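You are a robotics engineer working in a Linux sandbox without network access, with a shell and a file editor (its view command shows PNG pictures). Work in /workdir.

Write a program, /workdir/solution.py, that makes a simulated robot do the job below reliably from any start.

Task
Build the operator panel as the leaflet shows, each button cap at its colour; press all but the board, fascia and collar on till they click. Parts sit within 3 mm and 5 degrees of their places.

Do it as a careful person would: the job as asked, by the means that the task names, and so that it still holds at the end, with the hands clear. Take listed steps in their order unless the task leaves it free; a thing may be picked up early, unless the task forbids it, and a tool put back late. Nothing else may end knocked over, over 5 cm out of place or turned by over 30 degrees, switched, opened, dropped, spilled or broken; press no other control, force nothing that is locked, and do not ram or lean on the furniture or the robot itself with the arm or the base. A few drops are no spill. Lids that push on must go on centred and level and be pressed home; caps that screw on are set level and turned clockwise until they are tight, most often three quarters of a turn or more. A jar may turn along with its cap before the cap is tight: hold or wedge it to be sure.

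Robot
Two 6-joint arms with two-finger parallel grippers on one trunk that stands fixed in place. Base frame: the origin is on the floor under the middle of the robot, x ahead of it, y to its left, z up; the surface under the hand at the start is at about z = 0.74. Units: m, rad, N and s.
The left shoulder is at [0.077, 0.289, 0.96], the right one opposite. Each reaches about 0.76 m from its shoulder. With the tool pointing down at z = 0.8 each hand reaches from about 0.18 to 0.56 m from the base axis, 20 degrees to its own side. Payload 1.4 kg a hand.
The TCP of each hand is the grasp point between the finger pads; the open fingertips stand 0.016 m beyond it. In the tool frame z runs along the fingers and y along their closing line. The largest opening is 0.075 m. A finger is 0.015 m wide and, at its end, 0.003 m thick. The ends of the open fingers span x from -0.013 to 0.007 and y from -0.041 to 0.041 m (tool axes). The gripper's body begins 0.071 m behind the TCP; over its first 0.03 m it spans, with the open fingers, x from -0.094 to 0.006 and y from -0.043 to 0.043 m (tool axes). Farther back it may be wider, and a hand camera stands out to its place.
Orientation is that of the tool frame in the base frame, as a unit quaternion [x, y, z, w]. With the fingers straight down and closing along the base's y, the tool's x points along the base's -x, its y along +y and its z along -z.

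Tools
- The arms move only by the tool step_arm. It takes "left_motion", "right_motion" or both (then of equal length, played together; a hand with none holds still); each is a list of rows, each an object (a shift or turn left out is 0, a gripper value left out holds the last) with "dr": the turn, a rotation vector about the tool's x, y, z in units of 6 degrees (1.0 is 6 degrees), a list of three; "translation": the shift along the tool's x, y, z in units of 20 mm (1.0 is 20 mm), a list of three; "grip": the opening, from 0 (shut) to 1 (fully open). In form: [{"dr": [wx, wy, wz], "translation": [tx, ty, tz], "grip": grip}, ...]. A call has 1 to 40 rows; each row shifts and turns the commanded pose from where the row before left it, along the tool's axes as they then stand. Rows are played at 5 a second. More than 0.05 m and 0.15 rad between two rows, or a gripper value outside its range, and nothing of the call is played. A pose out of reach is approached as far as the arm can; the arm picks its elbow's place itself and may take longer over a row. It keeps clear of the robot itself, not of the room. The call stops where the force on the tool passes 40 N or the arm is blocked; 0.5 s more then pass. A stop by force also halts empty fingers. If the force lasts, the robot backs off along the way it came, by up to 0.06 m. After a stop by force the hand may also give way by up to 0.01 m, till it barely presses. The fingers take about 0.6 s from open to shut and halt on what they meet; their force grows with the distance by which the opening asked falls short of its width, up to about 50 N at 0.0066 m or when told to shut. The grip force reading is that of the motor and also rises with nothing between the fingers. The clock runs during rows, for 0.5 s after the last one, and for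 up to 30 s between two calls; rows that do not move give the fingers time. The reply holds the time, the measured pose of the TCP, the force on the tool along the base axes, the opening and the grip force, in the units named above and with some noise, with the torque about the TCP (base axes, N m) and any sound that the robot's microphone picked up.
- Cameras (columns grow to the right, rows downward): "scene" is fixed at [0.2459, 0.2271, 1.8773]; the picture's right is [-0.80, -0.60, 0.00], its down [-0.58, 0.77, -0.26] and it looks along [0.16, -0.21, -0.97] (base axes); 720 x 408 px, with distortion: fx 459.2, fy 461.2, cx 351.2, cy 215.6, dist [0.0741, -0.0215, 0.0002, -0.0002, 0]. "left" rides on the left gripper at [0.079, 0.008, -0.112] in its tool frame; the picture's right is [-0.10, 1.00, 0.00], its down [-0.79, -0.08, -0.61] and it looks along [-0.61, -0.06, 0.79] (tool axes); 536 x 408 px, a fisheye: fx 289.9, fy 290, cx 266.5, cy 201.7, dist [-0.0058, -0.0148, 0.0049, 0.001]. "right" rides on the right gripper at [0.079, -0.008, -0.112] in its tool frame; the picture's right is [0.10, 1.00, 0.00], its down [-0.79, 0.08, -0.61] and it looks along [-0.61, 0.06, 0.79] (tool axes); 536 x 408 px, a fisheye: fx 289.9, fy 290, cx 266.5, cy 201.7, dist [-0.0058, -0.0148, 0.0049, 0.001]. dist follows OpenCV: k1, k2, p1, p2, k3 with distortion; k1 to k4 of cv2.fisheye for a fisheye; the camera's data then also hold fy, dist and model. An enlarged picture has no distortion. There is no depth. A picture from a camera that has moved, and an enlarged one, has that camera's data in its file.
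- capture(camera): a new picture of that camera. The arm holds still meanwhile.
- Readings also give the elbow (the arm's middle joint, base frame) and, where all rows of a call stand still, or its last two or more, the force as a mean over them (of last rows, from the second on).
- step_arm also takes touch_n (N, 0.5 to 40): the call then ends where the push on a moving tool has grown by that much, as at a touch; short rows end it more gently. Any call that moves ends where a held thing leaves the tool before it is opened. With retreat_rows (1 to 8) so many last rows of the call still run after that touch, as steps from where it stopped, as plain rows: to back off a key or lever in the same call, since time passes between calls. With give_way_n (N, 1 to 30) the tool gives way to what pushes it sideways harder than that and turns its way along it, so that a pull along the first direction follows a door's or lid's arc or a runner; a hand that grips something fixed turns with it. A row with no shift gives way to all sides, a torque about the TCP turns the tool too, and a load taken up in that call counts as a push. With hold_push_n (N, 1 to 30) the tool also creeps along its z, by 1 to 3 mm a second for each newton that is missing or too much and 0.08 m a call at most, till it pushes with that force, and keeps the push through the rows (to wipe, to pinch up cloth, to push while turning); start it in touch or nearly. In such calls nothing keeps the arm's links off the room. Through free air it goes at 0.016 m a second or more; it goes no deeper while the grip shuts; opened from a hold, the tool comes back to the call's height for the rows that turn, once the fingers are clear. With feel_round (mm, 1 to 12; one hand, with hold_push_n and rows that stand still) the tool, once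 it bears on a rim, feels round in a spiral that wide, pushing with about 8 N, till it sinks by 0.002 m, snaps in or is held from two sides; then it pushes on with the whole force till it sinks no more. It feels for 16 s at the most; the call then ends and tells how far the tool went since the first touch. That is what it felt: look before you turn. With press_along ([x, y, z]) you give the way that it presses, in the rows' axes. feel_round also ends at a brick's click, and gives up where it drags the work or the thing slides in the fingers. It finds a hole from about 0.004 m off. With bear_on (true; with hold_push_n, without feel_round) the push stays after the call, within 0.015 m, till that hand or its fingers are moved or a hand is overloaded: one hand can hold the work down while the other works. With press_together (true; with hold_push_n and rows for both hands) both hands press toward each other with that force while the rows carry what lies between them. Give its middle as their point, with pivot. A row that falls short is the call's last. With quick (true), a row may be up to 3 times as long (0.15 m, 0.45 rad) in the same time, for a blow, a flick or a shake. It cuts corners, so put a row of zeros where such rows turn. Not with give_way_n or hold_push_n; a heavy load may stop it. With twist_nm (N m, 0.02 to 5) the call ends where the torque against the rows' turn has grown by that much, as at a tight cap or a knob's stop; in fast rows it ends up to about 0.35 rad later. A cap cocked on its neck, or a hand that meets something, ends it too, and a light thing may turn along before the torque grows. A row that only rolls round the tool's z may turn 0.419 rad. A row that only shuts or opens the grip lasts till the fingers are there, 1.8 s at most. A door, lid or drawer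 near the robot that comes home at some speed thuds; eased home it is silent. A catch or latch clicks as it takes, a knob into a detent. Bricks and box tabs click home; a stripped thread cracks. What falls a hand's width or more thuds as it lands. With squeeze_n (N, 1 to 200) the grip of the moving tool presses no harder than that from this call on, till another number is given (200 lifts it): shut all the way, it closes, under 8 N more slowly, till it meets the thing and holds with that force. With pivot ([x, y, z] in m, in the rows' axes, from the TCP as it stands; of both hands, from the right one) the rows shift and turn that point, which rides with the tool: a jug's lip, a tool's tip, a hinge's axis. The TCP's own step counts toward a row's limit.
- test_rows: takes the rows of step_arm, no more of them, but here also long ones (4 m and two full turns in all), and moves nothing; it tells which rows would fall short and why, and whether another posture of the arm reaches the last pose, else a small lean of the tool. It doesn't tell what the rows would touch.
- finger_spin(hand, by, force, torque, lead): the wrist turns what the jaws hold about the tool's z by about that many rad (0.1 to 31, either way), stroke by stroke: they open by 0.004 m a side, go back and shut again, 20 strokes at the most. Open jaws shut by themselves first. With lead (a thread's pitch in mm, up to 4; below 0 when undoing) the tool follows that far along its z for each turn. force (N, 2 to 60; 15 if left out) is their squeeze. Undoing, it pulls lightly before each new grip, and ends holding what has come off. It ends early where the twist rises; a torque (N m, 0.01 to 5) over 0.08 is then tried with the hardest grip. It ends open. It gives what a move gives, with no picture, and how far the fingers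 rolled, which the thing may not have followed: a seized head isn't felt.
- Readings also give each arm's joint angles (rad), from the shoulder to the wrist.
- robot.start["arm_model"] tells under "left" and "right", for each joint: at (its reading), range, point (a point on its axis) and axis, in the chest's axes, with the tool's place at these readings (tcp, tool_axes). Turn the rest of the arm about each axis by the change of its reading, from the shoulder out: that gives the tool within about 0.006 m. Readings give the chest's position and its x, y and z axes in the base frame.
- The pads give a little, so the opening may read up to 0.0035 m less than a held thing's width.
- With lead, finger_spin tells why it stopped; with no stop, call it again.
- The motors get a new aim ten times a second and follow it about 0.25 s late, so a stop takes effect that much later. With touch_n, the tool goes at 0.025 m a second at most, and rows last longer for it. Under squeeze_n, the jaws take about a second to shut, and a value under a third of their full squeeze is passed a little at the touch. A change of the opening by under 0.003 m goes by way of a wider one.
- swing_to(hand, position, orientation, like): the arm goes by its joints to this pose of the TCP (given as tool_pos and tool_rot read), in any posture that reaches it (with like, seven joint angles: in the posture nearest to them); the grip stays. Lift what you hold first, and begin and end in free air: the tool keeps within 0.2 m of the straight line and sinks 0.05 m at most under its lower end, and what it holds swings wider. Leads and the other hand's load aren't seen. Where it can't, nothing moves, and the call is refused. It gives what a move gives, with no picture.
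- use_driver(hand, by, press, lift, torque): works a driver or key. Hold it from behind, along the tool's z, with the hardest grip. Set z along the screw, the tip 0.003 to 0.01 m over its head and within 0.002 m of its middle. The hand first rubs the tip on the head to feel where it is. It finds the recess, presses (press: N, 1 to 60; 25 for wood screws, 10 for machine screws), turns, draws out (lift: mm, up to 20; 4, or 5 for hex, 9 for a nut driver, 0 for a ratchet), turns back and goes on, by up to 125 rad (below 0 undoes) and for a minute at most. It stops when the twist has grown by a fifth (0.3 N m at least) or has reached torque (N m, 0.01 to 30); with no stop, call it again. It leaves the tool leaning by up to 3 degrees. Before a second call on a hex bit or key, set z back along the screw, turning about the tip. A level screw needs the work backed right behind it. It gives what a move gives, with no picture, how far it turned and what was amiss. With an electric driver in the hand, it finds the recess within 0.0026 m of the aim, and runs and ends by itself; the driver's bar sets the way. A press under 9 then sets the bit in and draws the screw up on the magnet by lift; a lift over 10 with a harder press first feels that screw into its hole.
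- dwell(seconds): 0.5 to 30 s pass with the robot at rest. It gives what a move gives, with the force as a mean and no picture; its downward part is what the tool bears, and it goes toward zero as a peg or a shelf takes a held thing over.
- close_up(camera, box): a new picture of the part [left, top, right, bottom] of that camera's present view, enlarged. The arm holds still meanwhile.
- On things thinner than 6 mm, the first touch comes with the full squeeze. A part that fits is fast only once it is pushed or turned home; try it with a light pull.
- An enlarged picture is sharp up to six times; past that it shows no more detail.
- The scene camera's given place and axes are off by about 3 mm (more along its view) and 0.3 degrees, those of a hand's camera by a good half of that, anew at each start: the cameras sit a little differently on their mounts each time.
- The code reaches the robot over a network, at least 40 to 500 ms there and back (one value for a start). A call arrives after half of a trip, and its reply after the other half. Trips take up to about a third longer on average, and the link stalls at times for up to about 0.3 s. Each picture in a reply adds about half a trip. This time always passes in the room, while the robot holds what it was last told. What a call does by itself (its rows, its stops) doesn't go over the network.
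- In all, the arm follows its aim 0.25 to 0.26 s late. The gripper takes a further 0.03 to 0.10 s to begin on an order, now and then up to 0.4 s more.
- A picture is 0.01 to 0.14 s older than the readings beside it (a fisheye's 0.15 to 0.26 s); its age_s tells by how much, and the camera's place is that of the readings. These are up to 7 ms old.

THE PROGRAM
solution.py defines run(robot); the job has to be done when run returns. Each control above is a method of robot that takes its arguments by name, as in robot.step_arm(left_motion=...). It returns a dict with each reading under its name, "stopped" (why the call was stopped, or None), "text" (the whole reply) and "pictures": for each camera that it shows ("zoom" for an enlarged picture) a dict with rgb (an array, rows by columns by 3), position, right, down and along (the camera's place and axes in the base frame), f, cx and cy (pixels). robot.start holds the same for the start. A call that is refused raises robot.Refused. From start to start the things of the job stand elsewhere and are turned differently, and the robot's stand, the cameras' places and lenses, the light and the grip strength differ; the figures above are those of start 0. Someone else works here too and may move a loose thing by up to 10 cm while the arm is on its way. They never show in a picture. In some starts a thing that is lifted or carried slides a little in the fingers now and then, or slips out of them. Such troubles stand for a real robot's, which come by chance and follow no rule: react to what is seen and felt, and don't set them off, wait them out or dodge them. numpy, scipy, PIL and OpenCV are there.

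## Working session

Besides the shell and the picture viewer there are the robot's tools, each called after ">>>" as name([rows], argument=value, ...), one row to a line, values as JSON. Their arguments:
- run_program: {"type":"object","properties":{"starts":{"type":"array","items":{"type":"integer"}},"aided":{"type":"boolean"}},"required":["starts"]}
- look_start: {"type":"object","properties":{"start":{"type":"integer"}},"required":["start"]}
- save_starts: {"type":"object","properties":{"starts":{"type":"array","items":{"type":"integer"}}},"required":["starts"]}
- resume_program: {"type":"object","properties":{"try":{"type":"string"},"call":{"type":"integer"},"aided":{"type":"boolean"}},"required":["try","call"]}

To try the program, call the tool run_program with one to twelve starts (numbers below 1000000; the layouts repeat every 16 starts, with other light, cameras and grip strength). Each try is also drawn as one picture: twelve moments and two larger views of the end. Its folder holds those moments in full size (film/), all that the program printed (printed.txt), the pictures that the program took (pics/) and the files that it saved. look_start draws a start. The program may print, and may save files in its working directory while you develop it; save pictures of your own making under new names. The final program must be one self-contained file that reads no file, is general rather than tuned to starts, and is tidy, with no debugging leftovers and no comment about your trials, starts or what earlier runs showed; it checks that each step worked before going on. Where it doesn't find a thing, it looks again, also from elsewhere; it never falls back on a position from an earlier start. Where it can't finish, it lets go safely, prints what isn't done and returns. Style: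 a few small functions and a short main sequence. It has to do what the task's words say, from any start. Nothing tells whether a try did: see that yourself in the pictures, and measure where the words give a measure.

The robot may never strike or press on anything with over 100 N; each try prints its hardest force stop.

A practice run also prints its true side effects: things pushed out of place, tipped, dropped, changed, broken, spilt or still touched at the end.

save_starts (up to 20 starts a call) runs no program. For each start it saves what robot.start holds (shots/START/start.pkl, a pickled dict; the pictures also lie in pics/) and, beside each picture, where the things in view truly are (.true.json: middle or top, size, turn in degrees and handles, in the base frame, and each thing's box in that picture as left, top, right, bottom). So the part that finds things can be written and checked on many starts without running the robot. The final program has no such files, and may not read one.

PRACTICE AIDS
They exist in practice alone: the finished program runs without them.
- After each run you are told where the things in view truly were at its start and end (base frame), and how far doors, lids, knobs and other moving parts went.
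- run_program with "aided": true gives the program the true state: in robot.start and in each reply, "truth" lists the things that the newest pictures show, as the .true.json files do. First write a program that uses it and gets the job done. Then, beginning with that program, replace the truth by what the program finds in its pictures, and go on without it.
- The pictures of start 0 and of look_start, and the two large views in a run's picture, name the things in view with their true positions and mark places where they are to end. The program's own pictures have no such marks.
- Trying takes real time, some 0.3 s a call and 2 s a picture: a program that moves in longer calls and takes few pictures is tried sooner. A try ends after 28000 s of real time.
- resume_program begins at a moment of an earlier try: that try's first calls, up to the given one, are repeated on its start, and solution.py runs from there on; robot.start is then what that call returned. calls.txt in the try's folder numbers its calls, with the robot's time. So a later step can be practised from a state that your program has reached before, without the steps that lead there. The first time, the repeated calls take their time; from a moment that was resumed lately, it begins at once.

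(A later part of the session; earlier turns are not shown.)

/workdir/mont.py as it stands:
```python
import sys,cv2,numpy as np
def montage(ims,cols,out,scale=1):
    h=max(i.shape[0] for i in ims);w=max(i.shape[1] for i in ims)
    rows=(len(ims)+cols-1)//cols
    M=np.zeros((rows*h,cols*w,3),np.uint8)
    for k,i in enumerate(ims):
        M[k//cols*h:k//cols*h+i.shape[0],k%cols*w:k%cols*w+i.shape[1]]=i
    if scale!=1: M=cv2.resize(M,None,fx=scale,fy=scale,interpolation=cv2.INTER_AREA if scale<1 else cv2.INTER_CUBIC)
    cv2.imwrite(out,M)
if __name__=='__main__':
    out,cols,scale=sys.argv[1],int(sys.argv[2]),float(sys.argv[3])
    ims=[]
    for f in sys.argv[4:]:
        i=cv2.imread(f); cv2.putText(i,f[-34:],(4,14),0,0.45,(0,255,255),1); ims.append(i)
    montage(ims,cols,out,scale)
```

```bash
cd /workdir && cat src/4_vision.py src/5_arm.py
```

```text
# ---------------------------------------------------------------- pictures

BENCH = np.array([105, 150, 183])
HUES = {'red': (-20, 12), 'orange': (12, 35), 'yellow': (35, 70), 'green': (90, 175),
        'blue': (219, 255)}
FINGER = np.array([[x, y, z] for x, z, thick in (
    (4.2, 16, 2), (5.7, 14, 2.8), (-6.2, 16, 2), (-9.2, 13, 2.8), (5.7, -14, 7.7), (-30, -11, 7.7))
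    for y in (0.4, thick)])
FINGER_ROOT = np.array([[x, y, z] for x, z, thick in (
    (6, -11, 7.5), (-30, -11, 7.5), (6, -66, 32), (-100, -56, 24)) for y in (0, thick)])
PALM = np.array([[x, y, z] for x in (10, -108) for y in (-75, 75) for z in (-58, -110)])


def both_fingers(points, width):
    return [(points + [0, width / 2, 0]) * [1, side, 1] for side in (1, -1)]


def picture_pose(picture):
    axes = np.c_[picture['right'], picture['down'], picture['along']]
    return twist(np.r_[np.multiply(picture['position'], 1000) - TABLE,
                       Rotation.from_matrix(axes).as_rotvec()])


def hidden(points, eye, boxes):
    """Tells for each point and box whether the box lies between the point and the eye."""
    ray = eye - points
    start = points + ray / norm(ray, axis=1, keepdims=True)
    crossings = (boxes - start[:, None, None]) / (ray[:, None, None] + 1e-9)
    enter, leave = crossings.min(2).max(-1), crossings.max(2).min(-1)
    return (enter < leave) & (leave > 0) & (enter < 1)


class View:
    """A close-up from a hand camera, with the camera's true pose."""

    def __init__(self, picture, camera, tool, width, gain):
        self.rgb, self.camera, self.tool, self.gain = picture['rgb'], camera, tool, gain
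        self.f, self.c = picture['f'], np.array([picture['cx'], picture['cy']])
        self.smooth = cv2.GaussianBlur(self.rgb.astype(np.float32), (0, 0), 0.8)
        self.eye, self.from_world = camera[:3, 3], inv(camera)
        hand = [PALM, *both_fingers(FINGER, width), *both_fingers(FINGER_ROOT, width)]
        self.hand = self.cover([apply(tool, points) for points in hand], 3 + self.f / 130)

    def depth(self, points):
        return apply(self.from_world, points)[..., 2]

    def pixels(self, points):
        local = apply(self.from_world, points)
        return self.c + self.f * local[..., :2] / np.maximum(local[..., 2:], 1)

    def ground(self, pixels, z):
        """Where the rays through some pixels meet the height z."""
        flat = (pixels - self.c) / self.f
        rays = np.concatenate([flat, np.ones_like(flat[..., :1])], -1) @ self.camera[:3, :3].T
        return self.eye + rays * (z - self.eye[2]) / np.minimum(rays[..., 2:], -1e-3)

    def cover(self, hulls, margin=0):
        """A mask of what some convex bodies cover."""
        mask = np.zeros(self.rgb.shape[:2], np.uint8)
        for points in hulls:
            outline = cv2.convexHull(np.clip(self.pixels(points), -9999, 9999).round().astype(np.int32))
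            cv2.fillConvexPoly(mask, outline, 1)
            if margin:
                cv2.polylines(mask, [outline], True, 1, int(2 * margin))
        return mask > 0

    def at(self, image, pixels):
        u, v = np.float32(pixels[..., 0]), np.float32(pixels[..., 1])
        return cv2.remap(image, u, v, cv2.INTER_LINEAR, borderMode=cv2.BORDER_REPLICATE)

    def clear(self, pixels):
        """Tells which pixels are in the picture and not on the hand."""
        good = ((pixels > 3) & (pixels < np.array(self.hand.shape[::-1]) - 4)).all(-1)
        good[good] = ~self.hand[tuple(pixels[good].astype(int).T[::-1])]
        return good

    def bench_gain(self):
        """The gains that bring the table top to its usual colour."""
        hue, saturation, _ = cv2.split(cv2.cvtColor(self.smooth, cv2.COLOR_RGB2HSV))
        bench = (abs(hue - 205) < 15) & (abs(saturation - 0.5) < 0.2)
        return BENCH / np.median(self.smooth[bench], 0) if bench.mean() > 0.1 else np.ones(3)

    @cached_property
    def colours(self):
        """A mask for each colour name."""
        hue, saturation, value = cv2.split(cv2.cvtColor(np.float32(self.smooth * self.gain), cv2.COLOR_RGB2HSV))
        hue = np.where(hue > 330, hue - 360, hue)
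        masks = {name: (hue >= low) & (hue < high) & (saturation > 0.33) & (value > 35)
                 for name, (low, high) in HUES.items()}
        masks['bench'] = (hue > 192) & (hue < 219) & (saturation > 0.28) & (value > 50)
        rest = ~np.any(list(masks.values()), 0)
        masks['black'], masks['white'] = rest & (value < 110), rest & (value >= 110)
        return {name: mask & ~self.hand for name, mask in masks.items()}

    @cached_property
    def stencil(self):
        """The same view with a light table and everything else dark."""
        other = copy(self)
        other.smooth = cv2.GaussianBlur(np.float32(np.dstack([self.colours['bench']] * 3)) * 100, (0, 0), 1.2)
        return other

    def outline(self, pieces, T, others=()):
        """Points on the outlines of a shape at pose T that can be seen, with normals and shades."""
        found = []
        for index, (points, shade, _) in enumerate(pieces):
            world = apply(T, points)
            depth = self.depth(world)
            if shade is UNSEEN or depth.min() < 10:
                continue
            pixels = self.pixels(world)
            i = cv2.convexHull(np.float32(pixels), returnPoints=False).ravel()
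            j = np.roll(i, -1)
            side = pixels[j] - pixels[i]
            length = norm(side, axis=1) + 1e-9
            ends = np.cumsum(length)
            count = int(np.clip(ends[-1] / 6, 12, 220))
            along = (np.arange(count) + 0.5) * ends[-1] / count
            k = np.searchsorted(ends, along)
            t = 1 - (ends[k] - along) / length[k]
            t = (t * depth[i[k]] / (t * depth[i[k]] + (1 - t) * depth[j[k]]))[:, None]
            found.append(np.c_[points[i[k]] * (1 - t) + points[j[k]] * t,
                               side[k, ::-1] * [1, -1] / length[k, None],
                               np.full((count, 2), (shade, index))])
        found = np.vstack(found + [np.zeros((0, 7))])
        found = found[self.clear(self.pixels(apply(T, found[:, :3])))]
        solid = np.flatnonzero([piece[2] for piece in pieces])
        boxes = np.array([[points.min(0), points.max(0)] for points, _, _ in pieces])[solid]
        behind = hidden(found[:, :3], apply(inv(T), self.eye), boxes)
        found = found[~(behind & (found[:, 6:] != solid)).any(1)]
        for other in others:
            local = inv(other.pose)
            found = found[~hidden(apply(local @ T, found[:, :3]), apply(local, self.eye), other.boxes).any(1)]
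        return found[:, :3], found[:, 3:5], found[:, 5]

    def edges(self, pixels, normals, shades, reach):
        """The way along each normal to the nearest good edge, and how much that edge counts."""
        steps = np.arange(-reach - 1.5, reach + 1.6, 0.5)
        across = pixels[:, None] + normals[:, None] * steps[:, None]
        along = (normals[:, ::-1] * [1, -1])[:, None]
        profile = sum(self.at(self.smooth, across + k * along) for k in (-1, 0, 1)) / 3
        change = profile[:, 4:] - profile[:, :-4]
        size = norm(change, axis=2) * (change.sum(2) * shades[:, None] <= 0)
        before, middle, after = size[:, :-2], size[:, 1:-1], size[:, 2:]
        strength = middle * np.sqrt(70 / (profile[:, 3:-3].mean(2) + 5))
        score = ((middle >= before) & (middle > after)) * strength / (strength + 25)
        k = (score * np.exp(-0.72 * (steps[3:-3] / reach) ** 2)).argmax(1)
        a, b, c, strength, score = (m[np.arange(len(k)), k] for m in (before, middle, after, strength, score))
        way = steps[3:-3][k] + 0.25 * (a - c) / np.minimum(a - 2 * b + c, -1e-6)
        good = (score > 0) & (strength > 5)
        return way * good, good * strength / (strength + 12)

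    def fit(self, pieces, T, spread, others=(), axes=None, prior=None, reaches=(10, 6, 4, 3, 2)):
        """Moves a shape onto the picture's edges.

        The shape is expected at the prior pose, within spread along and about the given axes.
        Returns its pose, the share of its outline that was found, and the pose's covariance.
        """
        prior = T if prior is None else prior
        axes = prior if axes is None else axes
        stiffness = np.diag(1 / np.square(spread))
        for reach in reaches:
            points, normals, shades = self.outline(pieces, T, others)
            if len(points) < 10:
                return prior, 0, inv(stiffness)
            pixels = self.pixels(apply(T, points))
            way, worth = self.edges(pixels, normals, shades, reach)
            goals = pixels + normals * way[:, None]
            for scale in (reach / 2, reach / 3, reach / 4):
                world = apply(T, points)
                pixels = self.pixels(world)
                miss = ((goals - pixels) * normals).sum(1)
                weight = worth / (1 + (miss / scale) ** 2) ** 2 * 60 / len(points)
                slope = np.c_[self.f * normals, -((pixels - self.c) * normals).sum(1)]
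                slope = slope / self.depth(world)[:, None] @ (self.from_world @ axes)[:3, :3]
                slope = np.c_[slope, np.cross(apply(inv(axes), world), slope)]
                normal = slope.T @ (slope * weight[:, None]) + stiffness
                pull = slope.T @ (weight * miss) - stiffness @ untwist(inv(axes) @ T @ inv(prior) @ axes)
                T = axes @ twist(np.linalg.solve(normal, pull)) @ inv(axes) @ T
        return T, np.mean((worth > 0) & (abs(miss) < 1.2)), inv(normal)

    def search(self, pieces, guesses, span, others=()):
        """Slides a shape over the picture, from each guess; returns the pose that matches best."""
        blurred = cv2.GaussianBlur(self.smooth, (0, 0), 1.5)
        slope = cv2.Sobel(blurred, -1, 1, 0) + 1j * cv2.Sobel(blurred, -1, 0, 1)
        slope = np.take_along_axis(slope, abs(slope).argmax(2)[..., None], 2)[..., 0]
        field = slope ** 2 / (abs(slope) + 1e-6) / (abs(slope) + 25) * ~self.hand
        field = np.float32(np.dstack([field.real, field.imag]))
        best = (-1, guesses[0])
        for T in guesses:
            points, normals, _ = self.outline(pieces, T, others)
            if len(points) < 10:
                continue
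            keep = slice(None, None, 1 + len(points) // 300)
            world, (nx, ny) = apply(T, points[keep]), normals[keep].T
            middle = world.mean(0)
            most = min(span * self.f / self.depth(middle), 80)
            moves = np.mgrid[-most:most:2.5, -most:most:2.5].reshape(2, -1).T
            seen = self.at(field, self.pixels(world) + moves[:, None])
            scores = (seen * np.c_[nx * nx - ny * ny, 2 * nx * ny]).sum(2).mean(1)
            if scores.max() > best[0]:
                moved = self.ground(self.pixels(middle) + moves[scores.argmax()], middle[2])
                best = (scores.max(), shift(*(moved - middle)) @ T)
        return best[1]

    def locate(self, pieces, guess, spread, span, others=(), tries=6):
        """Fits a shape that stands on the table from a rough guess, first by its silhouette."""
        body = [(pieces[0][0], DARKER, True)]
        jitter = np.random.default_rng(0).normal(size=(tries, 6)) * np.minimum(spread, (0, 0, 99, 1, 1, 0.1))
        best = (guess, 0, None)
        for k in range(tries):
            T = self.stencil.search(body, [guess @ twist(jitter[k] * 0.7 * (k > 0))], span, others)
            T = self.stencil.fit(body, T, spread, others, prior=guess, reaches=(30, 20, 12, 8))[0]
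            best = max(best, self.fit(pieces, T, spread, others, prior=guess), key=lambda found: found[1])
            if best[1] > 0.85:
                break
        return best


def blobs(mask, least):
    """The connected patches of a mask, as arrays of pixels, largest first."""
    opened = cv2.morphologyEx(np.uint8(mask), cv2.MORPH_OPEN, np.ones((3, 3), np.uint8))
    _, labels, stats, _ = cv2.connectedComponentsWithStats(opened)
    order = [k for k in np.argsort(-stats[:, 4]) if k and stats[k, 4] >= least]
    return [np.argwhere(labels == k)[:, ::-1].astype(float) for k in order]


def rectangle(view, blob, z):
    """The pose on the table, length and width of the rectangle round a blob at height z."""
    (x, y), (a, b), angle = cv2.minAreaRect(np.float32(view.ground(blob, z)[:, :2]))
    return shift(x, y) @ turn('z', (angle + 90 * (b > a)) * DEG), max(a, b), min(a, b)


# ---------------------------------------------------------------- arms

OPEN = 75
FISHEYE = np.array([536, 408])


def sweep(base, start, end, step):
    """Poses from start to end, the wrist going round the arm's base and the tool turning evenly."""
    ends = []
    for T in (start, end):
        x, y, z = (inv(base) @ T @ WRIST)[:3, 3]
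        yaw, roll, lean = Rotation.from_matrix((T @ DOWN)[:3, :3]).as_euler('ZXY')
        ends.append(np.array([np.arctan2(y, x), np.hypot(x, y), z, wrap(yaw - np.arctan2(y, x)), roll, lean]))

    def poses(count):
        a, r, z, yaw, roll, lean = np.linspace(*ends, count + 1).T
        return (base @ turn('z', a) @ shift(r, 0, z) @ turn('z', yaw) @ turn('x', roll)
                @ turn('y', lean) @ DOWN @ inv(WRIST))

    trial = poses(16)
    moves = untwist(inv(trial[:-1]) @ trial[1:])
    longest = max(norm(moves[:, :3], axis=1).max() / step, norm(moves[:, 3:], axis=1).max() / 0.13)
    return poses(int(16 * longest) + 1)[1:]


class Arm:
    """One arm, moved by true poses of its tool."""

    def __init__(self, robot, side):
        self.robot, self.side = robot, side
        self.calibration = Calibration(side)
        self.base = self.calibration.base
        self.take(robot.start)
        self.picture = robot.start['pictures'][side]
        self.given_mount = inv(self.reading) @ picture_pose(self.picture)
        self.mount = self.given_mount
        self.gain = np.ones(3)

    def take(self, reply):
        side = self.side
        self.reading = twist(np.r_[np.multiply(reply[side + '_tool_pos'], 1000) - TABLE,
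                                   Rotation.from_quat(reply[side + '_tool_rot']).as_rotvec()])
        self.width = reply[side + '_width'] * 1000
        self.force = np.array(reply.get(side + '_mean force', reply[side + '_wrist_force']))
        self.reply = reply

    @property
    def pose(self):
        return self.calibration.true_pose(self.reading)

    def step(self, rows, **options):
        self.take(self.robot.step_arm(**{self.side + '_motion': rows}, **options))

    def rows(self, poses):
        """The rows that lead from where the tool is through some poses."""
        readings = np.concatenate([[self.reading], self.calibration.reading(np.array(poses))])
        moves = untwist(inv(readings[:-1]) @ readings[1:])
        return [{'translation': list(move[:3] / 20), 'dr': list(move[3:] / (6 * DEG))} for move in moves]

    def path(self, stations, step):
        starts = [self.pose, *stations[:-1]]
        return np.concatenate([sweep(self.base, a, b, step) for a, b in zip(starts, stations)])

    def go(self, *stations, step=40, width=None):
        """Moves through some poses in free air, step millimetres a row at the most."""
        rows = self.rows(self.path(stations, step)) + [{}]
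        if width is not None:
            rows[0]['grip'] = min(width / OPEN, 1)
        for first in range(0, len(rows), 40):
            self.step(rows[first:first + 40])
            if self.reply['stopped']:
                raise Trouble(f"the {self.side} arm was stopped: {self.reply['stopped']}")

    def station(self, inward, radius, z, pitch, swivel=0):
        """A pose by its bearing from the arm's base toward the other arm; angles in degrees."""
        bearing = inward * DEG * (1 if self.side == 'right' else -1)
        return (shift(*BASES[self.side][:2]) @ turn('z', bearing) @ shift(radius, 0, z)
                @ turn('z', swivel * DEG) @ turn('y', -pitch * DEG) @ DOWN)

    def fisheye(self, points, tool):
        """Where points lie in the camera's whole picture when the tool is at some pose."""
        local = apply(inv(tool @ self.mount), points)
        off = norm(local[..., :2], axis=-1, keepdims=True) + 1e-9
        return (local[..., :2] / off * np.arctan2(off, local[..., 2:]) * self.picture['f']
                + [self.picture['cx'], self.picture['cy']])

    def close_up(self, box):
        picture = self.robot.close_up(camera=self.side, box=[int(edge) for edge in box])['pictures']['zoom']
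        self.reading = picture_pose(picture) @ inv(self.given_mount)
        return View(picture, self.pose @ self.mount, self.pose, self.width, self.gain)

    def look(self, points, margin=10):
        """A close-up of some points and a margin round them."""
        padded = np.concatenate([np.atleast_2d(points) + way for way in np.r_[np.eye(3), -np.eye(3)] * margin])
        pixels = np.clip(self.fisheye(padded, self.pose), 0, FISHEYE)
        half = np.maximum(np.ptp(pixels, axis=0) / 2, 45)
        middle = np.clip((pixels.min(0) + pixels.max(0)) / 2, half, FISHEYE - half)
        return self.close_up([*(middle - half), *(middle + half)])

    def learn(self, view, seen, covariance, home):
        """Improves the calibration with a landmark that was seen at one pose and is at another."""
        self.calibration.learn(self.reading, inv(view.tool) @ seen, home, covariance)
```

```bash
cd /workdir && cat src/6_survey.py src/7_plan.py
```

```text
# ---------------------------------------------------------------- calibrating

RESTING = np.array([20, 20, 3, 0.01, 0.01, 0.3])
UNCALIBRATED = np.array([30, 30, 25, 0.06, 0.06, 0.1])
OVERVIEWS = ((30, 370, 300, 15), (30, 410, 300, 25), (45, 400, 300, 25), (15, 370, 300, 20),
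             (40, 300, 270, 5), (55, 340, 300, 15))


def park(arm):
    arm.go(arm.station(-45, 250, 260, 0))


def fingertips(arm):
    """Where the open fingers truly are, from where they were expected, and how sure that is."""
    fingers = both_fingers(FINGER, arm.width)
    view = arm.look(apply(arm.pose, np.vstack(fingers)), 4)
    view.hand = view.cover([apply(view.tool, [[x, y, z] for y in (-70, 70) for x, z in (
        (6.5, -9), (6.5, -50), (-100, -50), (-30, 35))])])
    pieces = [(finger, DARKER, False) for finger in fingers]
    T = view.search(pieces, view.tool @ shift(*np.outer((-0.5, 0, 0.87), np.arange(-3, 4, 1.5))), 5)
    T, quality, _ = view.fit(pieces, T, (1.5, 1.5, 1.5, 0.002, 0.002, 0.003), prior=view.tool)
    return quality, (inv(view.tool) @ T)[:3, 3]


def find_mount(arm):
    """Corrects the place of the camera on the hand by the sight of the fingers."""
    sights = []
    for station in ((-45, 250, 260, 0), (-20, 330, 260, 0), (0, 300, 240, 0), (20, 300, 240, 0)):
        arm.go(arm.station(*station), width=OPEN)
        sights.append(fingertips(arm))
        if sum(quality > 0.85 for quality, _ in sights) == 2:
            break
    best = sorted(sights, key=lambda sight: -sight[0])[:2]
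    arm.mount = shift(*-np.mean([offset for _, offset in best], 0)) @ arm.given_mount


def housing_in(view):
    """The pose of the housing in a wide view, and its covariance; or None."""
    for blob in blobs(view.colours['white'], 1500):
        T, length, width = rectangle(view, blob, 19)
        if 200 < length < 360 and 120 < width < 260:
            facing = T @ turn('z', np.pi * (T[0, 1] < 0))
            T, quality, covariance = view.locate(SHAPES['housing'], facing, UNCALIBRATED, 20)
            if quality > 0.75:
                return T, covariance
    return None


def find_housing(arm, housing):
    """Looks for the housing. Its first sighting fixes its pose for both arms."""
    for station in OVERVIEWS:
        arm.go(arm.station(*station))
        view = arm.close_up(WIDE)
        view.gain = arm.gain = view.bench_gain()
        found = housing_in(view)
        if found:
            housing = housing or Thing('housing', level(found[0]))
            arm.learn(view, *found, housing.pose)
            return housing
    raise Trouble('the housing was not found')


def varied_views(arm, housing, count):
    """Poses that show the housing, in postures as unlike each other as can be."""
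    inward, radius, z, swivel, pitch = np.mgrid[0:65:8, 200:560:40, 130:300:50, -45:46:15, -10:51:12].reshape(5, -1)
    poses = arm.station(inward, radius, z, pitch, swivel)
    q, room = arm.calibration.joints(poses)
    pixels = arm.fisheye(apply(housing.pose, ring(0, 0, 30, 110, 65)), poses)
    good = ((room > 0.15) & ((pixels > (40, 15)) & (pixels < (496, 300))).all((1, 2))
            & (pixels[..., 1].mean(1) < 200) & (norm(poses[:, :3, 3] - housing.centre(), axis=1) < 290)
            & (poses[:, 0, 3] < housing.centre()[0]))
    poses, q = poses[good], q[good]
    distance = norm(q - arm.calibration.joints(arm.pose)[0], axis=1)
    chosen = []
    for _ in range(min(count, len(poses))):
        chosen.append(distance.argmax())
        distance = np.minimum(distance, norm(q - q[chosen[-1]], axis=1))
    return poses[sorted(chosen, key=lambda k: q[k, 5])]


def calibrate(arm, housing):
    for pose in varied_views(arm, housing, 8):
        arm.go(pose)
        view = arm.look(housing.body(), 15)
        T, quality, covariance = view.locate(housing.pieces, housing.pose, UNCALIBRATED, 30)
        if quality > 0.75:
            arm.learn(view, T, covariance, housing.pose)
    if len(arm.calibration.sights) < 5:
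        raise Trouble(f'the {arm.side} arm could not be calibrated')


# ---------------------------------------------------------------- finding things

WIDE = (90, 15, 446, 270)
SURVEY = ((40, 390, 300, 15), (5, 390, 300, 15), (-25, 390, 300, 15),
          (-25, 230, 260, 0), (10, 230, 260, 0), (45, 230, 260, 0))
SECOND_SURVEY = ((55, 330, 230, 0), (40, 480, 260, 25), (20, 480, 260, 25), (20, 330, 230, 0),
                 (-10, 330, 230, 0), (-10, 470, 260, 20), (-45, 330, 250, 5), (-10, 170, 230, -10),
                 (35, 170, 230, -10), (70, 230, 240, 0))
KINDS_BY_COLOUR = {'red': ('mushroom',), 'orange': ('cap', 'relay'), 'yellow': ('cap', 'collar'),
                   'green': ('cap',), 'blue': ('cap', 'screen'),
                   'white': ('cap', 'knob', 'rivet', 'window', 'screen')}


def colour_of(view, pixels):
    """The strong colour that fills a good part of some pixels, else white."""
    index = tuple(np.clip(pixels, 0, len(view.rgb) - 1).astype(int).T[::-1])
    shares = {name: view.colours[name][index].mean() for name in HUES}
    name = max(shares, key=shares.get)
    return name if shares[name] > 0.3 else 'white'


class Bench:
    """The table and what is known to stand on it."""

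    def __init__(self, housing):
        self.things = [housing]
        self.edge = np.zeros((0, 2), np.float32)

    def all(self, kind):
        return [thing for thing in self.things if thing.kind == kind]

    def one(self, kind):
        return next(iter(self.all(kind)), None)

    def others(self, thing):
        return [other for other in self.things if other is not thing]

    def unexplained(self, view, mask):
        """The part of a mask that lies over the table and on nothing that is known."""
        table = cv2.erode(np.uint8(view.cover([self.near_edge(view)])), np.ones((7, 7), np.uint8)) > 0
        bodies = [thing.body()[view.depth(thing.body()) > 20] for thing in self.things]
        return mask & table & ~view.hand & ~view.cover([body for body in bodies if len(body)], 2 + view.f / 250)

    def near_edge(self, view):
        """Points along the table's edge that lie in front of a camera."""
        points = np.linspace(self.edge, np.roll(self.edge, 1, 0), 30).reshape(-1, 2)
        points = np.c_[points, np.zeros(len(points))]
        return points[view.depth(points) > 40]

    def extend(self, view):
        """Adds the table top that a wide view shows."""
        for blob in blobs(view.colours['bench'], 3000):
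            points = view.ground(blob[::7], 0)
            points = points[norm(points - view.eye, axis=1) < 900, :2]
            self.edge = cv2.convexHull(np.float32(np.r_[self.edge, points]))[:, 0]

    def add_fixtures(self, view):
        """Looks for the leaflet and the rack, behind and in front of the housing."""
        home = self.one('housing').pose
        if not self.one('rack'):
            T, quality, _ = view.locate(SHAPES['rack'], home @ shift(y=-150), RESTING, 40, self.things, 1)
            if quality > 0.8 and view.clear(view.pixels(apply(T, ring(0, 0, 9, 90, 14)))).all():
                self.things.append(Thing('rack', level(T)))
        if not self.one('leaflet'):
            x, yaw = np.mgrid[-120:121:120, -16:17:4].reshape(2, -1)
            T = view.stencil.search(SHAPES['leaflet'], home @ shift(x, 220) @ turn('z', yaw * DEG), 90, self.things)
            T, quality, _ = view.fit(SHAPES['leaflet'], T, RESTING * [1, 1, 1, 3, 1, 1], self.things)
            if quality > 0.6 and view.clear(view.pixels(apply(T, [[-200, 0, 0], [200, 0, 0]]))).any():
                self.things.append(Thing('leaflet', level(T)))

    def add_plate(self, arm, view, kind, colour):
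        """Looks for the board or the fascia by its colour."""
        for blob in blobs(self.unexplained(view, view.colours[colour]), 500)[:2]:
            T, length, width = rectangle(view, blob, 5)
            if 120 < length < 300 and 60 < width < 220 and not self.one(kind):
                near = arm.look(apply(T, ring(0, 0, 20, 110, 70)), 25)
                guesses = T @ turn('z', np.arange(4) * np.pi / 2)
                T, quality, _ = max((near.locate(SHAPES[kind], guess, RESTING, 40, self.things, 2)
                                     for guess in guesses), key=lambda found: found[1])
                if quality > 0.7:
                    self.things.append(Thing(kind, level(T)))

    def identify(self, view, point):
        """The small part that a close-up shows near a point, or None."""
        patches = blobs(self.unexplained(view, ~view.colours['bench']), 150)
        if not patches:
            return None
        blob = min(patches, key=lambda blob: norm(blob - view.pixels(point), axis=1).min())
        T, length, _ = rectangle(view, blob, 12)
        colour = colour_of(view, blob)
        best = (0.62, None)
        for kind in KINDS_BY_COLOUR[colour]:
            thing = Thing(kind, T, colour)
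            yaws = [0] if thing.round else range(0, 180, 6)
            guess = view.search(thing.pieces, T @ turn('z', np.multiply(yaws, DEG)), 8 + length / 4, self.things)
            found, quality, _ = view.fit(thing.pieces, guess, RESTING * [1, 1, 0.5, 1, 1, 1], self.things)
            if quality > best[0] and abs(found[2, 3]) < 6:
                thing.pose = level(found)
                best = (quality, thing)
        return best[1]

    def scan(self, arm):
        """Takes a wide view and adds what is new in it."""
        view = arm.close_up(WIDE)
        self.extend(view)
        self.add_fixtures(view)
        for kind, colour in (('board', 'green'), ('fascia', 'black')):
            if not self.one(kind):
                self.add_plate(arm, view, kind, colour)
        for blob in blobs(self.unexplained(view, ~view.colours['bench']), 25):
            T, length, width = rectangle(view, blob, 12)
            point = apply(T, [0, 0, 12])
            if 6 < width < 90 and length < 130 and norm(point - view.eye) < 680:
                thing = self.identify(arm.look(point, length / 2 + 16), point)
                if thing:
                    self.things.append(thing)


# ---------------------------------------------------------------- planning

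# A grip: its middle (x, y), the height of the fingertips, the turn of the closing line from
# the part's y axis in degrees, the width between the fingers, and a cost.
GRIPS = {
    'board': [*[(x, -47, 27, 90, 34, 0) for x in (-56, -28, 0, 28, 56)],
              *[(*POST, 31, yaw, 15.4, 0.3) for yaw in range(0, 180, 30)],
              (-85, 12, 27, 0, 46.8, 0.3)],
    'fascia': [(-85, 22, 6, 90, 70, 0.2), *[(x, 57.5, 6, 0, 35, 0) for x in (-26, -12, 2)]],
    'screen': [(0, 0, 5, 0, 30, 0), (0, 0, 5, 90, 72, 0.8)],
    'relay': [(0, 0, low, yaw, width, low / 60) for low in (6, 10) for yaw, width in ((0, 18), (90, 22))],
    'rivet': [(0, 0, 17.5, 0, 14, 0)],
    'window': [(0, 0, 7.8, 0, 48, 0)],
    'cap': [(0, 0, 5, 0, 18, 0)],
    'knob': [(0, 0, 5, 0, 22, 0)],
    'collar': [(0, 0, 2, 0, 44, 0)],
    'mushroom': [(0, 0, 9, 0, 36, 0)],
}
PITCHES = np.arange(-10, 61, 5) * DEG
PAD = shift(z=10)
PLAY = 7
TRANSFER = 1.5
GRID_ORIGIN, GRID_SIZE = np.array([0, -750]), np.array([1200, 1600])


def hand_points(gap):
    """Points on the hand's outside, about gap apart, and the finger that each moves with."""
    finger = []
    for z in np.arange(16, -62, -gap * 0.7):
        back = np.interp(-z, (-16, 0, 11, 23, 54), (-6, -18, -30, -44, -100))
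        thick = np.interp(-z, (-16, 0, 11, 45, 66), (2.2, 5, 7.5, 20, 32))
        finger += [(x, y, z) for x in np.linspace(6, back, 2 + int((6 - back) / gap / (1 + (z < -20))))
                   for y in np.linspace(0, thick, 2 + int(thick / gap / 1.5))]
    palm = [(x, y, -56) for x in np.linspace(16, -114, 2 + int(80 / gap)) for y in np.linspace(-52, 52, 2 + int(60 / gap))]
    wrist = [(x, y, z) for x, z in ((16, -100), (-114, -100), (-5, -200), (-83, -200)) for y in (-45, 0, 45)]
    camera = [(88 + 22 * np.cos(a), y, -120 + 22 * np.sin(a))
              for a in np.linspace(-0.6, 2.4, 2 + int(30 / gap)) for y in np.linspace(-26, 26, 2 + int(40 / gap))]
    points = np.r_[finger, np.multiply(finger, (1, -1, 1)), palm, wrist, camera]
    sides = np.repeat([1, -1, 0], [len(finger), len(finger), len(points) - 2 * len(finger)])
    return points, np.outer(sides, (0, 0.5, 0))


FINE_HAND, COARSE_HAND = hand_points(6), hand_points(30)


def underside(thing, margin):
    """Points over the footprint of a thing and a margin round it."""
    hx, hy = thing.size[:2] / 2 + margin
    x, y = np.meshgrid(np.linspace(-hx, hx, 2 + int(hx / 5)), np.linspace(-hy, hy, 2 + int(hy / 5)))
    return np.c_[x.ravel(), y.ravel(), np.full(x.size, 0.5)]


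class Relief:
    """The heights of what stands on the table, with the small loose parts kept apart."""

    def __init__(self, bench, things):
        self.small = [thing for thing in things if thing.loose and thing.size[0] < 100]
        self.fixed, self.low = np.ones(GRID_SIZE, np.float32), np.zeros(GRID_SIZE, np.float32)
        self.owner = np.zeros(GRID_SIZE, np.int32)
        self.paint(self.fixed, bench.edge, 0, 0)
        self.fixed[:135] = 400
        solids = [apply(thing.pose, solid) for thing in things if thing not in self.small for solid in thing.solids]
        for solid in sorted(solids, key=lambda solid: solid[:, 2].max()):
            self.paint(self.fixed, solid, solid[:, 2].max(), 1)
        for k, thing in enumerate(self.small):
            self.paint(self.low, thing.body(), thing.body()[:, 2].max() + 4, 4)
            self.paint(self.owner, thing.body(), 1 << k, 4)

    @staticmethod
    def paint(layer, points, value, margin):
        outline = cv2.convexHull((points[:, :2] - GRID_ORIGIN)[:, ::-1].round().astype(np.int32))
        cv2.fillConvexPoly(layer, outline, float(value))
        if margin:
            cv2.polylines(layer, [outline], True, float(value), 2 * margin)

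    def clash(self, points):
        """For sets of points: whether they hit something fixed, and a bit for each small part hit."""
        i, j = np.moveaxis(np.clip(points[..., :2] - GRID_ORIGIN + 0.5, 0, GRID_SIZE - 1).astype(np.int32), -1, 0)
        z = points[..., 2]
        return (z < self.fixed[i, j]).any(-1), np.bitwise_or.reduce(self.owner[i, j] * (z < self.low[i, j]), -1)

    def cost(self, points):
        hit, bits = self.clash(points)
        return np.where(hit, np.inf, TRANSFER * np.bitwise_count(bits))

    def in_the_way(self, points):
        bits = self.clash(points)[1]
        return [thing for k, thing in enumerate(self.small) if bits >> k & 1]


class Grasp:
    """Ways to hold a part: tool poses in the part's frame, openings to come with, and costs."""

    def __init__(self, tool, width, cost):
        self.tool, self.width, self.cost = tool, width, cost
        self.opening = np.minimum(width + PLAY, OPEN)

    def __getitem__(self, k):
        return Grasp(self.tool[k], self.width[k], self.cost[k])

    def hand(self, poses, model=FINE_HAND):
        points, spread = model
        return apply(poses, points + spread * np.asarray(self.opening)[..., None, None])


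def grasps_of(thing):
    flips = (0, 180) if SYMMETRY.get(thing.kind) == 1 else (0,)
    x, y, low, yaw, width, cost, flip, pitch = np.array(
        [(*grip, flip, pitch) for grip in GRIPS[thing.kind] for flip in flips for pitch in PITCHES]).T
    z = low + 6 * np.cos(pitch) + 5.5 * abs(np.sin(pitch))
    tool = shift(x, y, z) @ turn('z', (yaw + flip) * DEG) @ turn('y', -pitch) @ DOWN @ inv(PAD)
    grasps = Grasp(tool, width, cost + 0.7 * (pitch - 0.2) ** 2)
    points = grasps.hand(tool)[:, :, None]
    return grasps[~((points > thing.boxes[:, 0]) & (points < thing.boxes[:, 1])).all(-1).any((1, 2))]


def turns_of(thing, count=24):
    """The turns that leave a part as it was."""
    count = SYMMETRY.get(thing.kind, count)
    return turn('z', np.arange(count) * 2 * np.pi / count)


def reach_costs(arm, relief, poses, grasps, fine):
    """The cost of having the hand in each grasp (last axis) at each pose of the part."""
    tools = poses[..., None, :, :] @ grasps.tool
    q, room = arm.calibration.joints(tools)
    costs = np.where(room > 0.03, 2 * np.maximum(0.35 - room, 0) + 0.15 * (q[..., 4:] ** 2).sum(-1), np.inf)
    index = np.nonzero(np.isfinite(costs))
    for first in range(0, len(index[0]), 2000):
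        part = tuple(axis[first:first + 2000] for axis in index)
        points = grasps[part[-1]].hand(tools[part], FINE_HAND if fine else COARSE_HAND)
        costs[part] += relief.cost(points)
        if fine:
            costs[part] += np.where(arm.calibration.joints(shift(z=45) @ tools[part])[1] > 0, 0, np.inf)
            for way in ((3, 0, 0), (-3, 0, 0), (0, 3, 0), (0, -3, 0)):
                costs[part] += 0.25 * (relief.cost(points + way) > 0)
    return costs


def resting_places(bench, relief, thing):
    """Poses in which a part can be set down for a while, and their costs."""
    if thing.kind == 'rivet':
        poses = bench.one('rack').pose @ shift(np.array(RACK_XS), 0, 2.5)
        return poses, relief.cost(apply(poses, ring(0, 0, 20, 5)))
    big = thing.size[0] > 100
    yaws = [0] if thing.round else np.arange(0, 360 / SYMMETRY[thing.kind], 20)
    x, y, yaw = (a.ravel() for a in np.meshgrid(np.arange(200, 680, 24), np.arange(-420, 540, 24), yaws))
    poses = shift(x, y) @ turn('z', yaw * DEG)
    poses = poses[np.isfinite(relief.cost(apply(poses, ring(0, 0, 0.5, *thing.size[:2] / 2 + 8))))]
    costs = relief.cost(apply(poses, underside(thing, 8 if big else 16)))
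    costs += norm(poses[:, :2, 3] - bench.one('housing').pose[:2, 3], axis=1) / 1000
    keep = np.argsort(costs, kind='stable')[:min(np.isfinite(costs).sum(), 4000)]
    keep = keep[::1 + len(keep) // (2000 if big else 700)]
    return poses[keep], costs[keep]


class Transfer:
    """One arm takes a part in some grasp from where it is to a pose."""

    def __init__(self, arm, grasp, pose, final, blockers):
        self.arm, self.grasp, self.pose, self.final, self.blockers = arm, grasp, pose, final, blockers


def plan(bench, arms, thing, goal, keep_free=()):
    """The next transfer that brings a part nearer to a goal, or out of the way if there is none."""
    relief = Relief(bench, [*bench.others(thing), *keep_free])
    grasps, turns = grasps_of(thing), turns_of(thing)

    def costs_at(poses, fine=True):
        turned = poses[..., None, :, :] @ (turns if fine else turns_of(thing, 8))
        return np.stack([reach_costs(arm, relief, turned, grasps, fine) for arm in arms], -2)

    def transfer(pose, final):
        there = costs_at(pose)
        total = start + there.min(0)
        a, k = np.unravel_index(total.argmin(), total.shape)
        tools = np.array([thing.pose @ turns[here[:, a, k].argmin()], pose @ turns[there[:, a, k].argmin()]])
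        points = [*grasps[k].hand(tools @ grasps.tool[k]), apply(pose, underside(thing, 8))[:0 if final else None]]
        return total.min(), Transfer(arms[a], grasps[k], pose, final, relief.in_the_way(np.vstack(points)))

    here = costs_at(thing.pose)
    start = here.min(0) + grasps.cost
    best = (np.inf, None) if goal is None else transfer(goal, True)
    if best[0] > TRANSFER + 0.5 and np.isfinite(start).any():
        places, place_costs = resting_places(bench, relief, thing)
        rough = np.concatenate([costs_at(part, False).min(1) for part in np.array_split(places, 1 + len(places) // 100)])
        onward = place_costs
        if goal is not None:
            value = end = costs_at(goal).min(0) + grasps.cost
            for _ in range(3):
                onward = place_costs + TRANSFER + (rough + value).min((1, 2))
                after, value = value, np.minimum(end, (rough + onward[:, None, None]).min(0) + grasps.cost)
        totals = (start + rough).min((1, 2)) + onward
        for n in np.argsort(totals)[:40]:
            if totals[n] < best[0] - 0.1:
                cost, step = transfer(places[n], False)
                cost += place_costs[n] + (0 if goal is None else TRANSFER + (costs_at(places[n]).min(0) + after).min())
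                best = min(best, (cost, step), key=lambda option: option[0])
    if not np.isfinite(best[0]):
        raise Trouble(f'no way was found to move the {thing}')
    return best[1]
```

```bash
cd /workdir && cat build.py hooks.py x/e2.py dv.py t5.py
```

```text
import sys,glob
src=''.join(open(f).read() for f in sorted(glob.glob('/workdir/src/[0-9]*.py')))
if len(sys.argv)>1: src+=open('/workdir/hooks.py').read()+open(sys.argv[1]).read()
open('/workdir/solution.py','w').write(src.rstrip()+'\n');compile(src,'s','exec');print(src.count('\n'),'lines')

# ==== development hooks (never part of the final program)
import pickle, time, sys, traceback
np.set_printoptions(precision=2, suppress=True, linewidth=190)
class Rec:
    def __init__(s, robot):
        s._r = robot; s.start = robot.start; s.Refused = robot.Refused; s.n = 0; s.t0 = time.time(); s.views = []; s.fits = []; s.calls = []; s.tag = ''; s.last = robot.start; s.wait = 0
    def __getattr__(s, name):
        def call(**k):
            t = time.time(); r = getattr(s._r, name)(**k); s.wait += time.time() - t; s.n += 1; s.last = r
            s.calls.append((s.n, name, k, {a: b for a, b in r.items() if a != 'pictures'}))
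            return r
        return call
    def save(s, **more):
        pickle.dump(dict(views=s.views, fits=s.fits, calls=s.calls, start=s.start, **more), open('rec.pkl', 'wb'))
REC = None
_close_up = Arm.close_up
def _cu(self, box):
    v = _close_up(self, box); v.n = REC.n
    REC.views.append(dict(n=REC.n, side=self.side, f=v.f, cx=v.c[0], cy=v.c[1], camera=v.camera, tool=v.tool, width=self.width, reading=self.reading, tag=REC.tag, gain=self.gain, caller=sys._getframe(1).f_code.co_name + '<' + sys._getframe(2).f_code.co_name))
    return v
Arm.close_up = _cu
_fit = View.fit
def _f(self, pieces, T, spread, others=(), **k):
    out = _fit(self, pieces, T, spread, others, **k)
    kind = next((a for a, b in SHAPES.items() if b is pieces), None)
    REC.fits.append(dict(n=getattr(self, 'n', -1), kind=kind, pieces=None if kind else pieces, T0=T, spread=spread, others=[(o.kind, o.pose) for o in others], k=k, T=out[0], q=out[1], cov=out[2], caller=sys._getframe(1).f_code.co_name))
    return out
View.fit = _f
def dump(x): return [(t.kind, t.colour, t.pose) for t in x]
def run(robot):
    global REC
    REC = Rec(robot); REC.more = {}
    try: experiment(REC)
    except Exception: traceback.print_exc(file=sys.stdout)
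    REC.save(**REC.more); print('calls', REC.n, 'real %.0f wait %.0f' % (time.time() - REC.t0, REC.wait))
def experiment(R):
    arms=[Arm(R,s) for s in BASES];housing=bench=None
    park(arms[1])
    for a in arms:
        find_mount(a);housing=find_housing(a,housing);calibrate(a,housing);bench=bench or Bench(housing)
        print(a.side,(a.mount-a.given_mount)[:3,3],len(a.calibration.sights),np.array([np.r_[untwist(h@a.calibration.true_pose(r)@s)]*[1,1,1,57,57,57] for r,s,h,w in a.calibration.sights]).std(0))
        for st in SURVEY: a.go(a.station(*st));bench.scan(a)
        park(a)
    R.more=dict(things=dump(bench.things),edge=bench.edge,terms={a.side:a.calibration.terms for a in arms},sights={a.side:a.calibration.sights for a in arms},mount={a.side:a.mount for a in arms},gain={a.side:a.gain for a in arms})
    print(len(bench.things),sorted(map(str,bench.things)))
# development helpers (offline)
import glob,pickle,sys,json
for _f in sorted(glob.glob('/workdir/src/[0-9]*.py')): exec(compile(open(_f).read(),_f,'exec'))
from mont import montage
np.set_printoptions(precision=2,suppress=True,linewidth=190)
def readpose(r,h):
    T=shift(*(np.multiply(r[h+'_tool_pos'],1000)-TABLE));T[:3,:3]=Rotation.from_quat(r[h+'_tool_rot']).as_matrix();return T
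PAL=dict(red=(0,0,255),orange=(0,128,255),yellow=(0,255,255),green=(0,200,0),blue=(255,0,0),bench=(200,170,130),black=(40,40,40),white=(255,255,255))
def labels(v,gain=None):
    im=np.zeros_like(v.rgb)
    for k,m in v.colours.items(): im[m]=PAL[k]
    return im
def overlay(v,items,scale=1,text='',im=None):
    im=cv2.resize(v.rgb[:,:,::-1].copy(),None,fx=scale,fy=scale) if im is None else im
    for pieces,T,*others in items:
        P,n,sh=v.outline(pieces,T,*others)
        if len(P)<2: continue
        uv=v.pixels(apply(T,P));way,w=v.edges(uv,n,sh,2)
        for u,e,ww in zip(uv,way,w): cv2.circle(im,tuple(np.round(((u+.5)*scale-.5)*16).astype(int)),14,(0,255,0) if abs(e)<1.2 and ww>0 else(0,0,255),-1,cv2.LINE_AA,4)
    for i,t in enumerate(text.split('\n')): cv2.putText(im,t,(4,16+18*i),0,.55,(0,0,0),3);cv2.putText(im,t,(4,16+18*i),0,.55,(0,255,255),1)
    return im
def oldview(p): return View(p,picture_pose(p),readpose(p['r'],p['cam']),p['r'][p['cam']+'_width']*1000,np.ones(3))
class Run:
    def __init__(s,name):
        s.dir=glob.glob(f'/workdir/runs/{name}')[0];s.d=pickle.load(open(s.dir+'/rec.pkl','rb'));s.views={v['n']:v for v in s.d['views']};s.fits=s.d['fits'];s.calls=s.d['calls']
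        fs=sorted(glob.glob(s.dir+'/pics/*_zoom.png'),key=lambda f:int(f.split('/')[-1].split('_')[0]));s.files=dict(zip(list(s.views)[::-1],fs[::-1]))
    def view(s,n):
        r=s.views[n];rgb=cv2.imread(s.files[n])[:,:,::-1].copy()
        v=View(dict(r,rgb=rgb),r['camera'],r['tool'],r['width'],r['gain']);v.rec=r;v.gain=r['gain'];v.n=n;return v
    def show(s,ns,cols=4,scale=.8,out='v/a.png',last=False):
        ims=[]
        for n in ns:
            v=s.view(n);F=[f for f in s.fits if f['n']==n];by={}
            for f in F:
                if f['q']>=by.get(f['kind'],{'q':-1})['q'] or last: by[f['kind']]=f
            ims.append(overlay(v,[(f['pieces'] or SHAPES[f['kind']],f['T'],[Thing(*o) for o in f['others']]) for f in by.values()],text='%d %s %s\n'%(n,v.rec['side'],v.rec['caller'])+'\n'.join('%s %.2f'%(f['kind'],f['q']) for f in by.values())))
        montage(ims,cols,out,scale)
from dv import *
import time
HC=[(.53,.045),(.42,.13),(.58,.04),(.485,.05),(.41,.09),(.52,.05),(.59,-.02),(.52,.05),(.455,.08),(.55,.05),(.48,.13),(.53,0),(.50,.14),(.62,.12),(.49,.19),(.54,.11)]
def seats(B):
    H=B.one('housing').pose;b=H@shift(z=9.6);f=H@shift(z=33)
    return [('board',b),('screen',b@shift(*DISPLAY,9.7))]+[('relay',b@shift(*p,5.6)) for p in RELAYS]+[('fascia',f)]+[('rivet',f@shift(*p,-2.5)) for p in CORNERS]+[('window',f@shift(*DISPLAY,7))]+[('cap',b@shift(x,-47,37.5)) for x in CAP_XS]+[('knob',b@shift(*p,37.5)) for p in POTS]+[('collar',f@shift(*POST,13)),('mushroom',f@shift(*POST,22))]
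def layout(s):
    class R: start=pickle.load(open(f'shots/{s}/start.pkl','rb'))
    arms=[Arm(R,h) for h in BASES];H=Thing('housing',shift(*np.multiply(HC[s],1000))@turn('z',-np.pi/2));B=Bench(H);seen={}
    for f in glob.glob(f'runs/*_start{s}/printed.txt')[:0]: pass
    d=pickle.load(open(glob.glob(f'runs/00[67]_start{s}/data.pkl')[0],'rb'))
    L=[t for p in [d['start']]+[r for k,r in d['log']] for t in p.get('truth',[])]+json.load(open(f'shots/{s}/pics/000_scene.true.json'))['things']
    for t in L: seen[t['name'],tuple(t['centre'])]=t
    for t in seen.values():
        k=t['name'].split()[-1];B.things.append(Thing(k,shift(*np.multiply(t['centre'][:2],1000))@turn('z',t['yaw']*DEG),t['name'].split()[0]))
    x0=H.pose[0,3]-240;B.edge=np.float32([[x0,-500],[x0,700],[900,700],[900,-500]])
    B.things+=[Thing('rack',H.pose@shift(y=-153)),Thing('leaflet',H.pose@shift(0,215 if s else 155))]
    return arms,B
def desc(t,st):
    g=st.grasp.tool;return '%s%s p%.0f w%.0f'%(st.arm.side[0],'!' if st.final else '(%.0f,%.0f,%.0f)'%(*st.pose[:2,3],heading(st.pose)/DEG),np.degrees(np.arccos(-g[2,2])),st.grasp.width)
def simulate(arms,B):
    out=[];n=0
    for kind,goal in seats(B):
        c=[t for t in B.all(kind) if t.loose]
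        if not c: continue
        t=min(c,key=lambda t:norm(t.centre()-goal[:3,3]));txt=[]
        try:
            for _ in range(12):
                st=plan(B,arms,t,goal);n+=1
                if st.blockers:
                    o=st.blockers[0];ph=Thing(t.kind,st.pose);ph.loose=False;s2=plan(B,arms,o,None,[ph]);o.pose=s2.pose;txt.append(f'[{o.kind}]');continue
                txt.append(desc(t,st));t.pose=st.pose
                if st.final: break
            else: txt.append('LOOP')
        except Trouble as e: txt.append('FAIL');why(B,arms,t,goal)
        t.pose=goal;t.loose=False
        if len(txt)>1 or txt[0]=='FAIL' or kind in('window','screen','board'): out.append(kind+':'+' '.join(txt))
    return n,out
def why(B,arms,t,goal):
    rel=Relief(B,B.others(t));G=grasps_of(t);tu=turns_of(t);o=[]
    class Free:
        cost=staticmethod(lambda p:np.zeros(p.shape[:-2]))
    for name,P in(('start',t.pose),('end',goal)):
        for a in arms:
            c=reach_costs(a,rel,P@tu,G,True).min(0);c0=reach_costs(a,Free,P@tu,G,True).min(0)
            f=lambda c:' '.join('w%.0f:%d..%d'%(w,*np.percentile([np.degrees(np.arccos(-g[2,2])).round() for g in G.tool[np.isfinite(c)&(G.width==w)]],[0,100])) for w in np.unique(G.width[np.isfinite(c)]))
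            o.append(f'   {name} {a.side[0]} ok[{f(c)}] reach[{f(c0)}]')
    print(t.kind,t.pose[:2,3].round(),'%.0f'%(heading(t.pose)/DEG),'->',goal[:2,3].round());print('\n'.join(o))
if __name__=='__main__':
  for s in map(int,sys.argv[1:]):
    arms,B=layout(s);t0=time.time();n,out=simulate(arms,B)
    print(s,len(B.things),n,'%.0fs'%(time.time()-t0),' | '.join(out),flush=True)
```

```bash
cd /workdir && python build.py x/e2.py && ls runs v | head -100
```

```text
1093 lines
runs:
002_start1
003_start4
004_start4
005_start4
006_start0
006_start1
006_start2
006_start3
006_start4
006_start5
006_start6
006_start7
007_start10
007_start11
007_start12
007_start13
007_start14
007_start15
007_start8
007_start9
008_start1
008_start12
008_start2
008_start4
009_start6
009_start7
010_start13
010_start3
010_start6
010_start7

v:
a.png
b.png
s0.png
s1.png
s2.png
```

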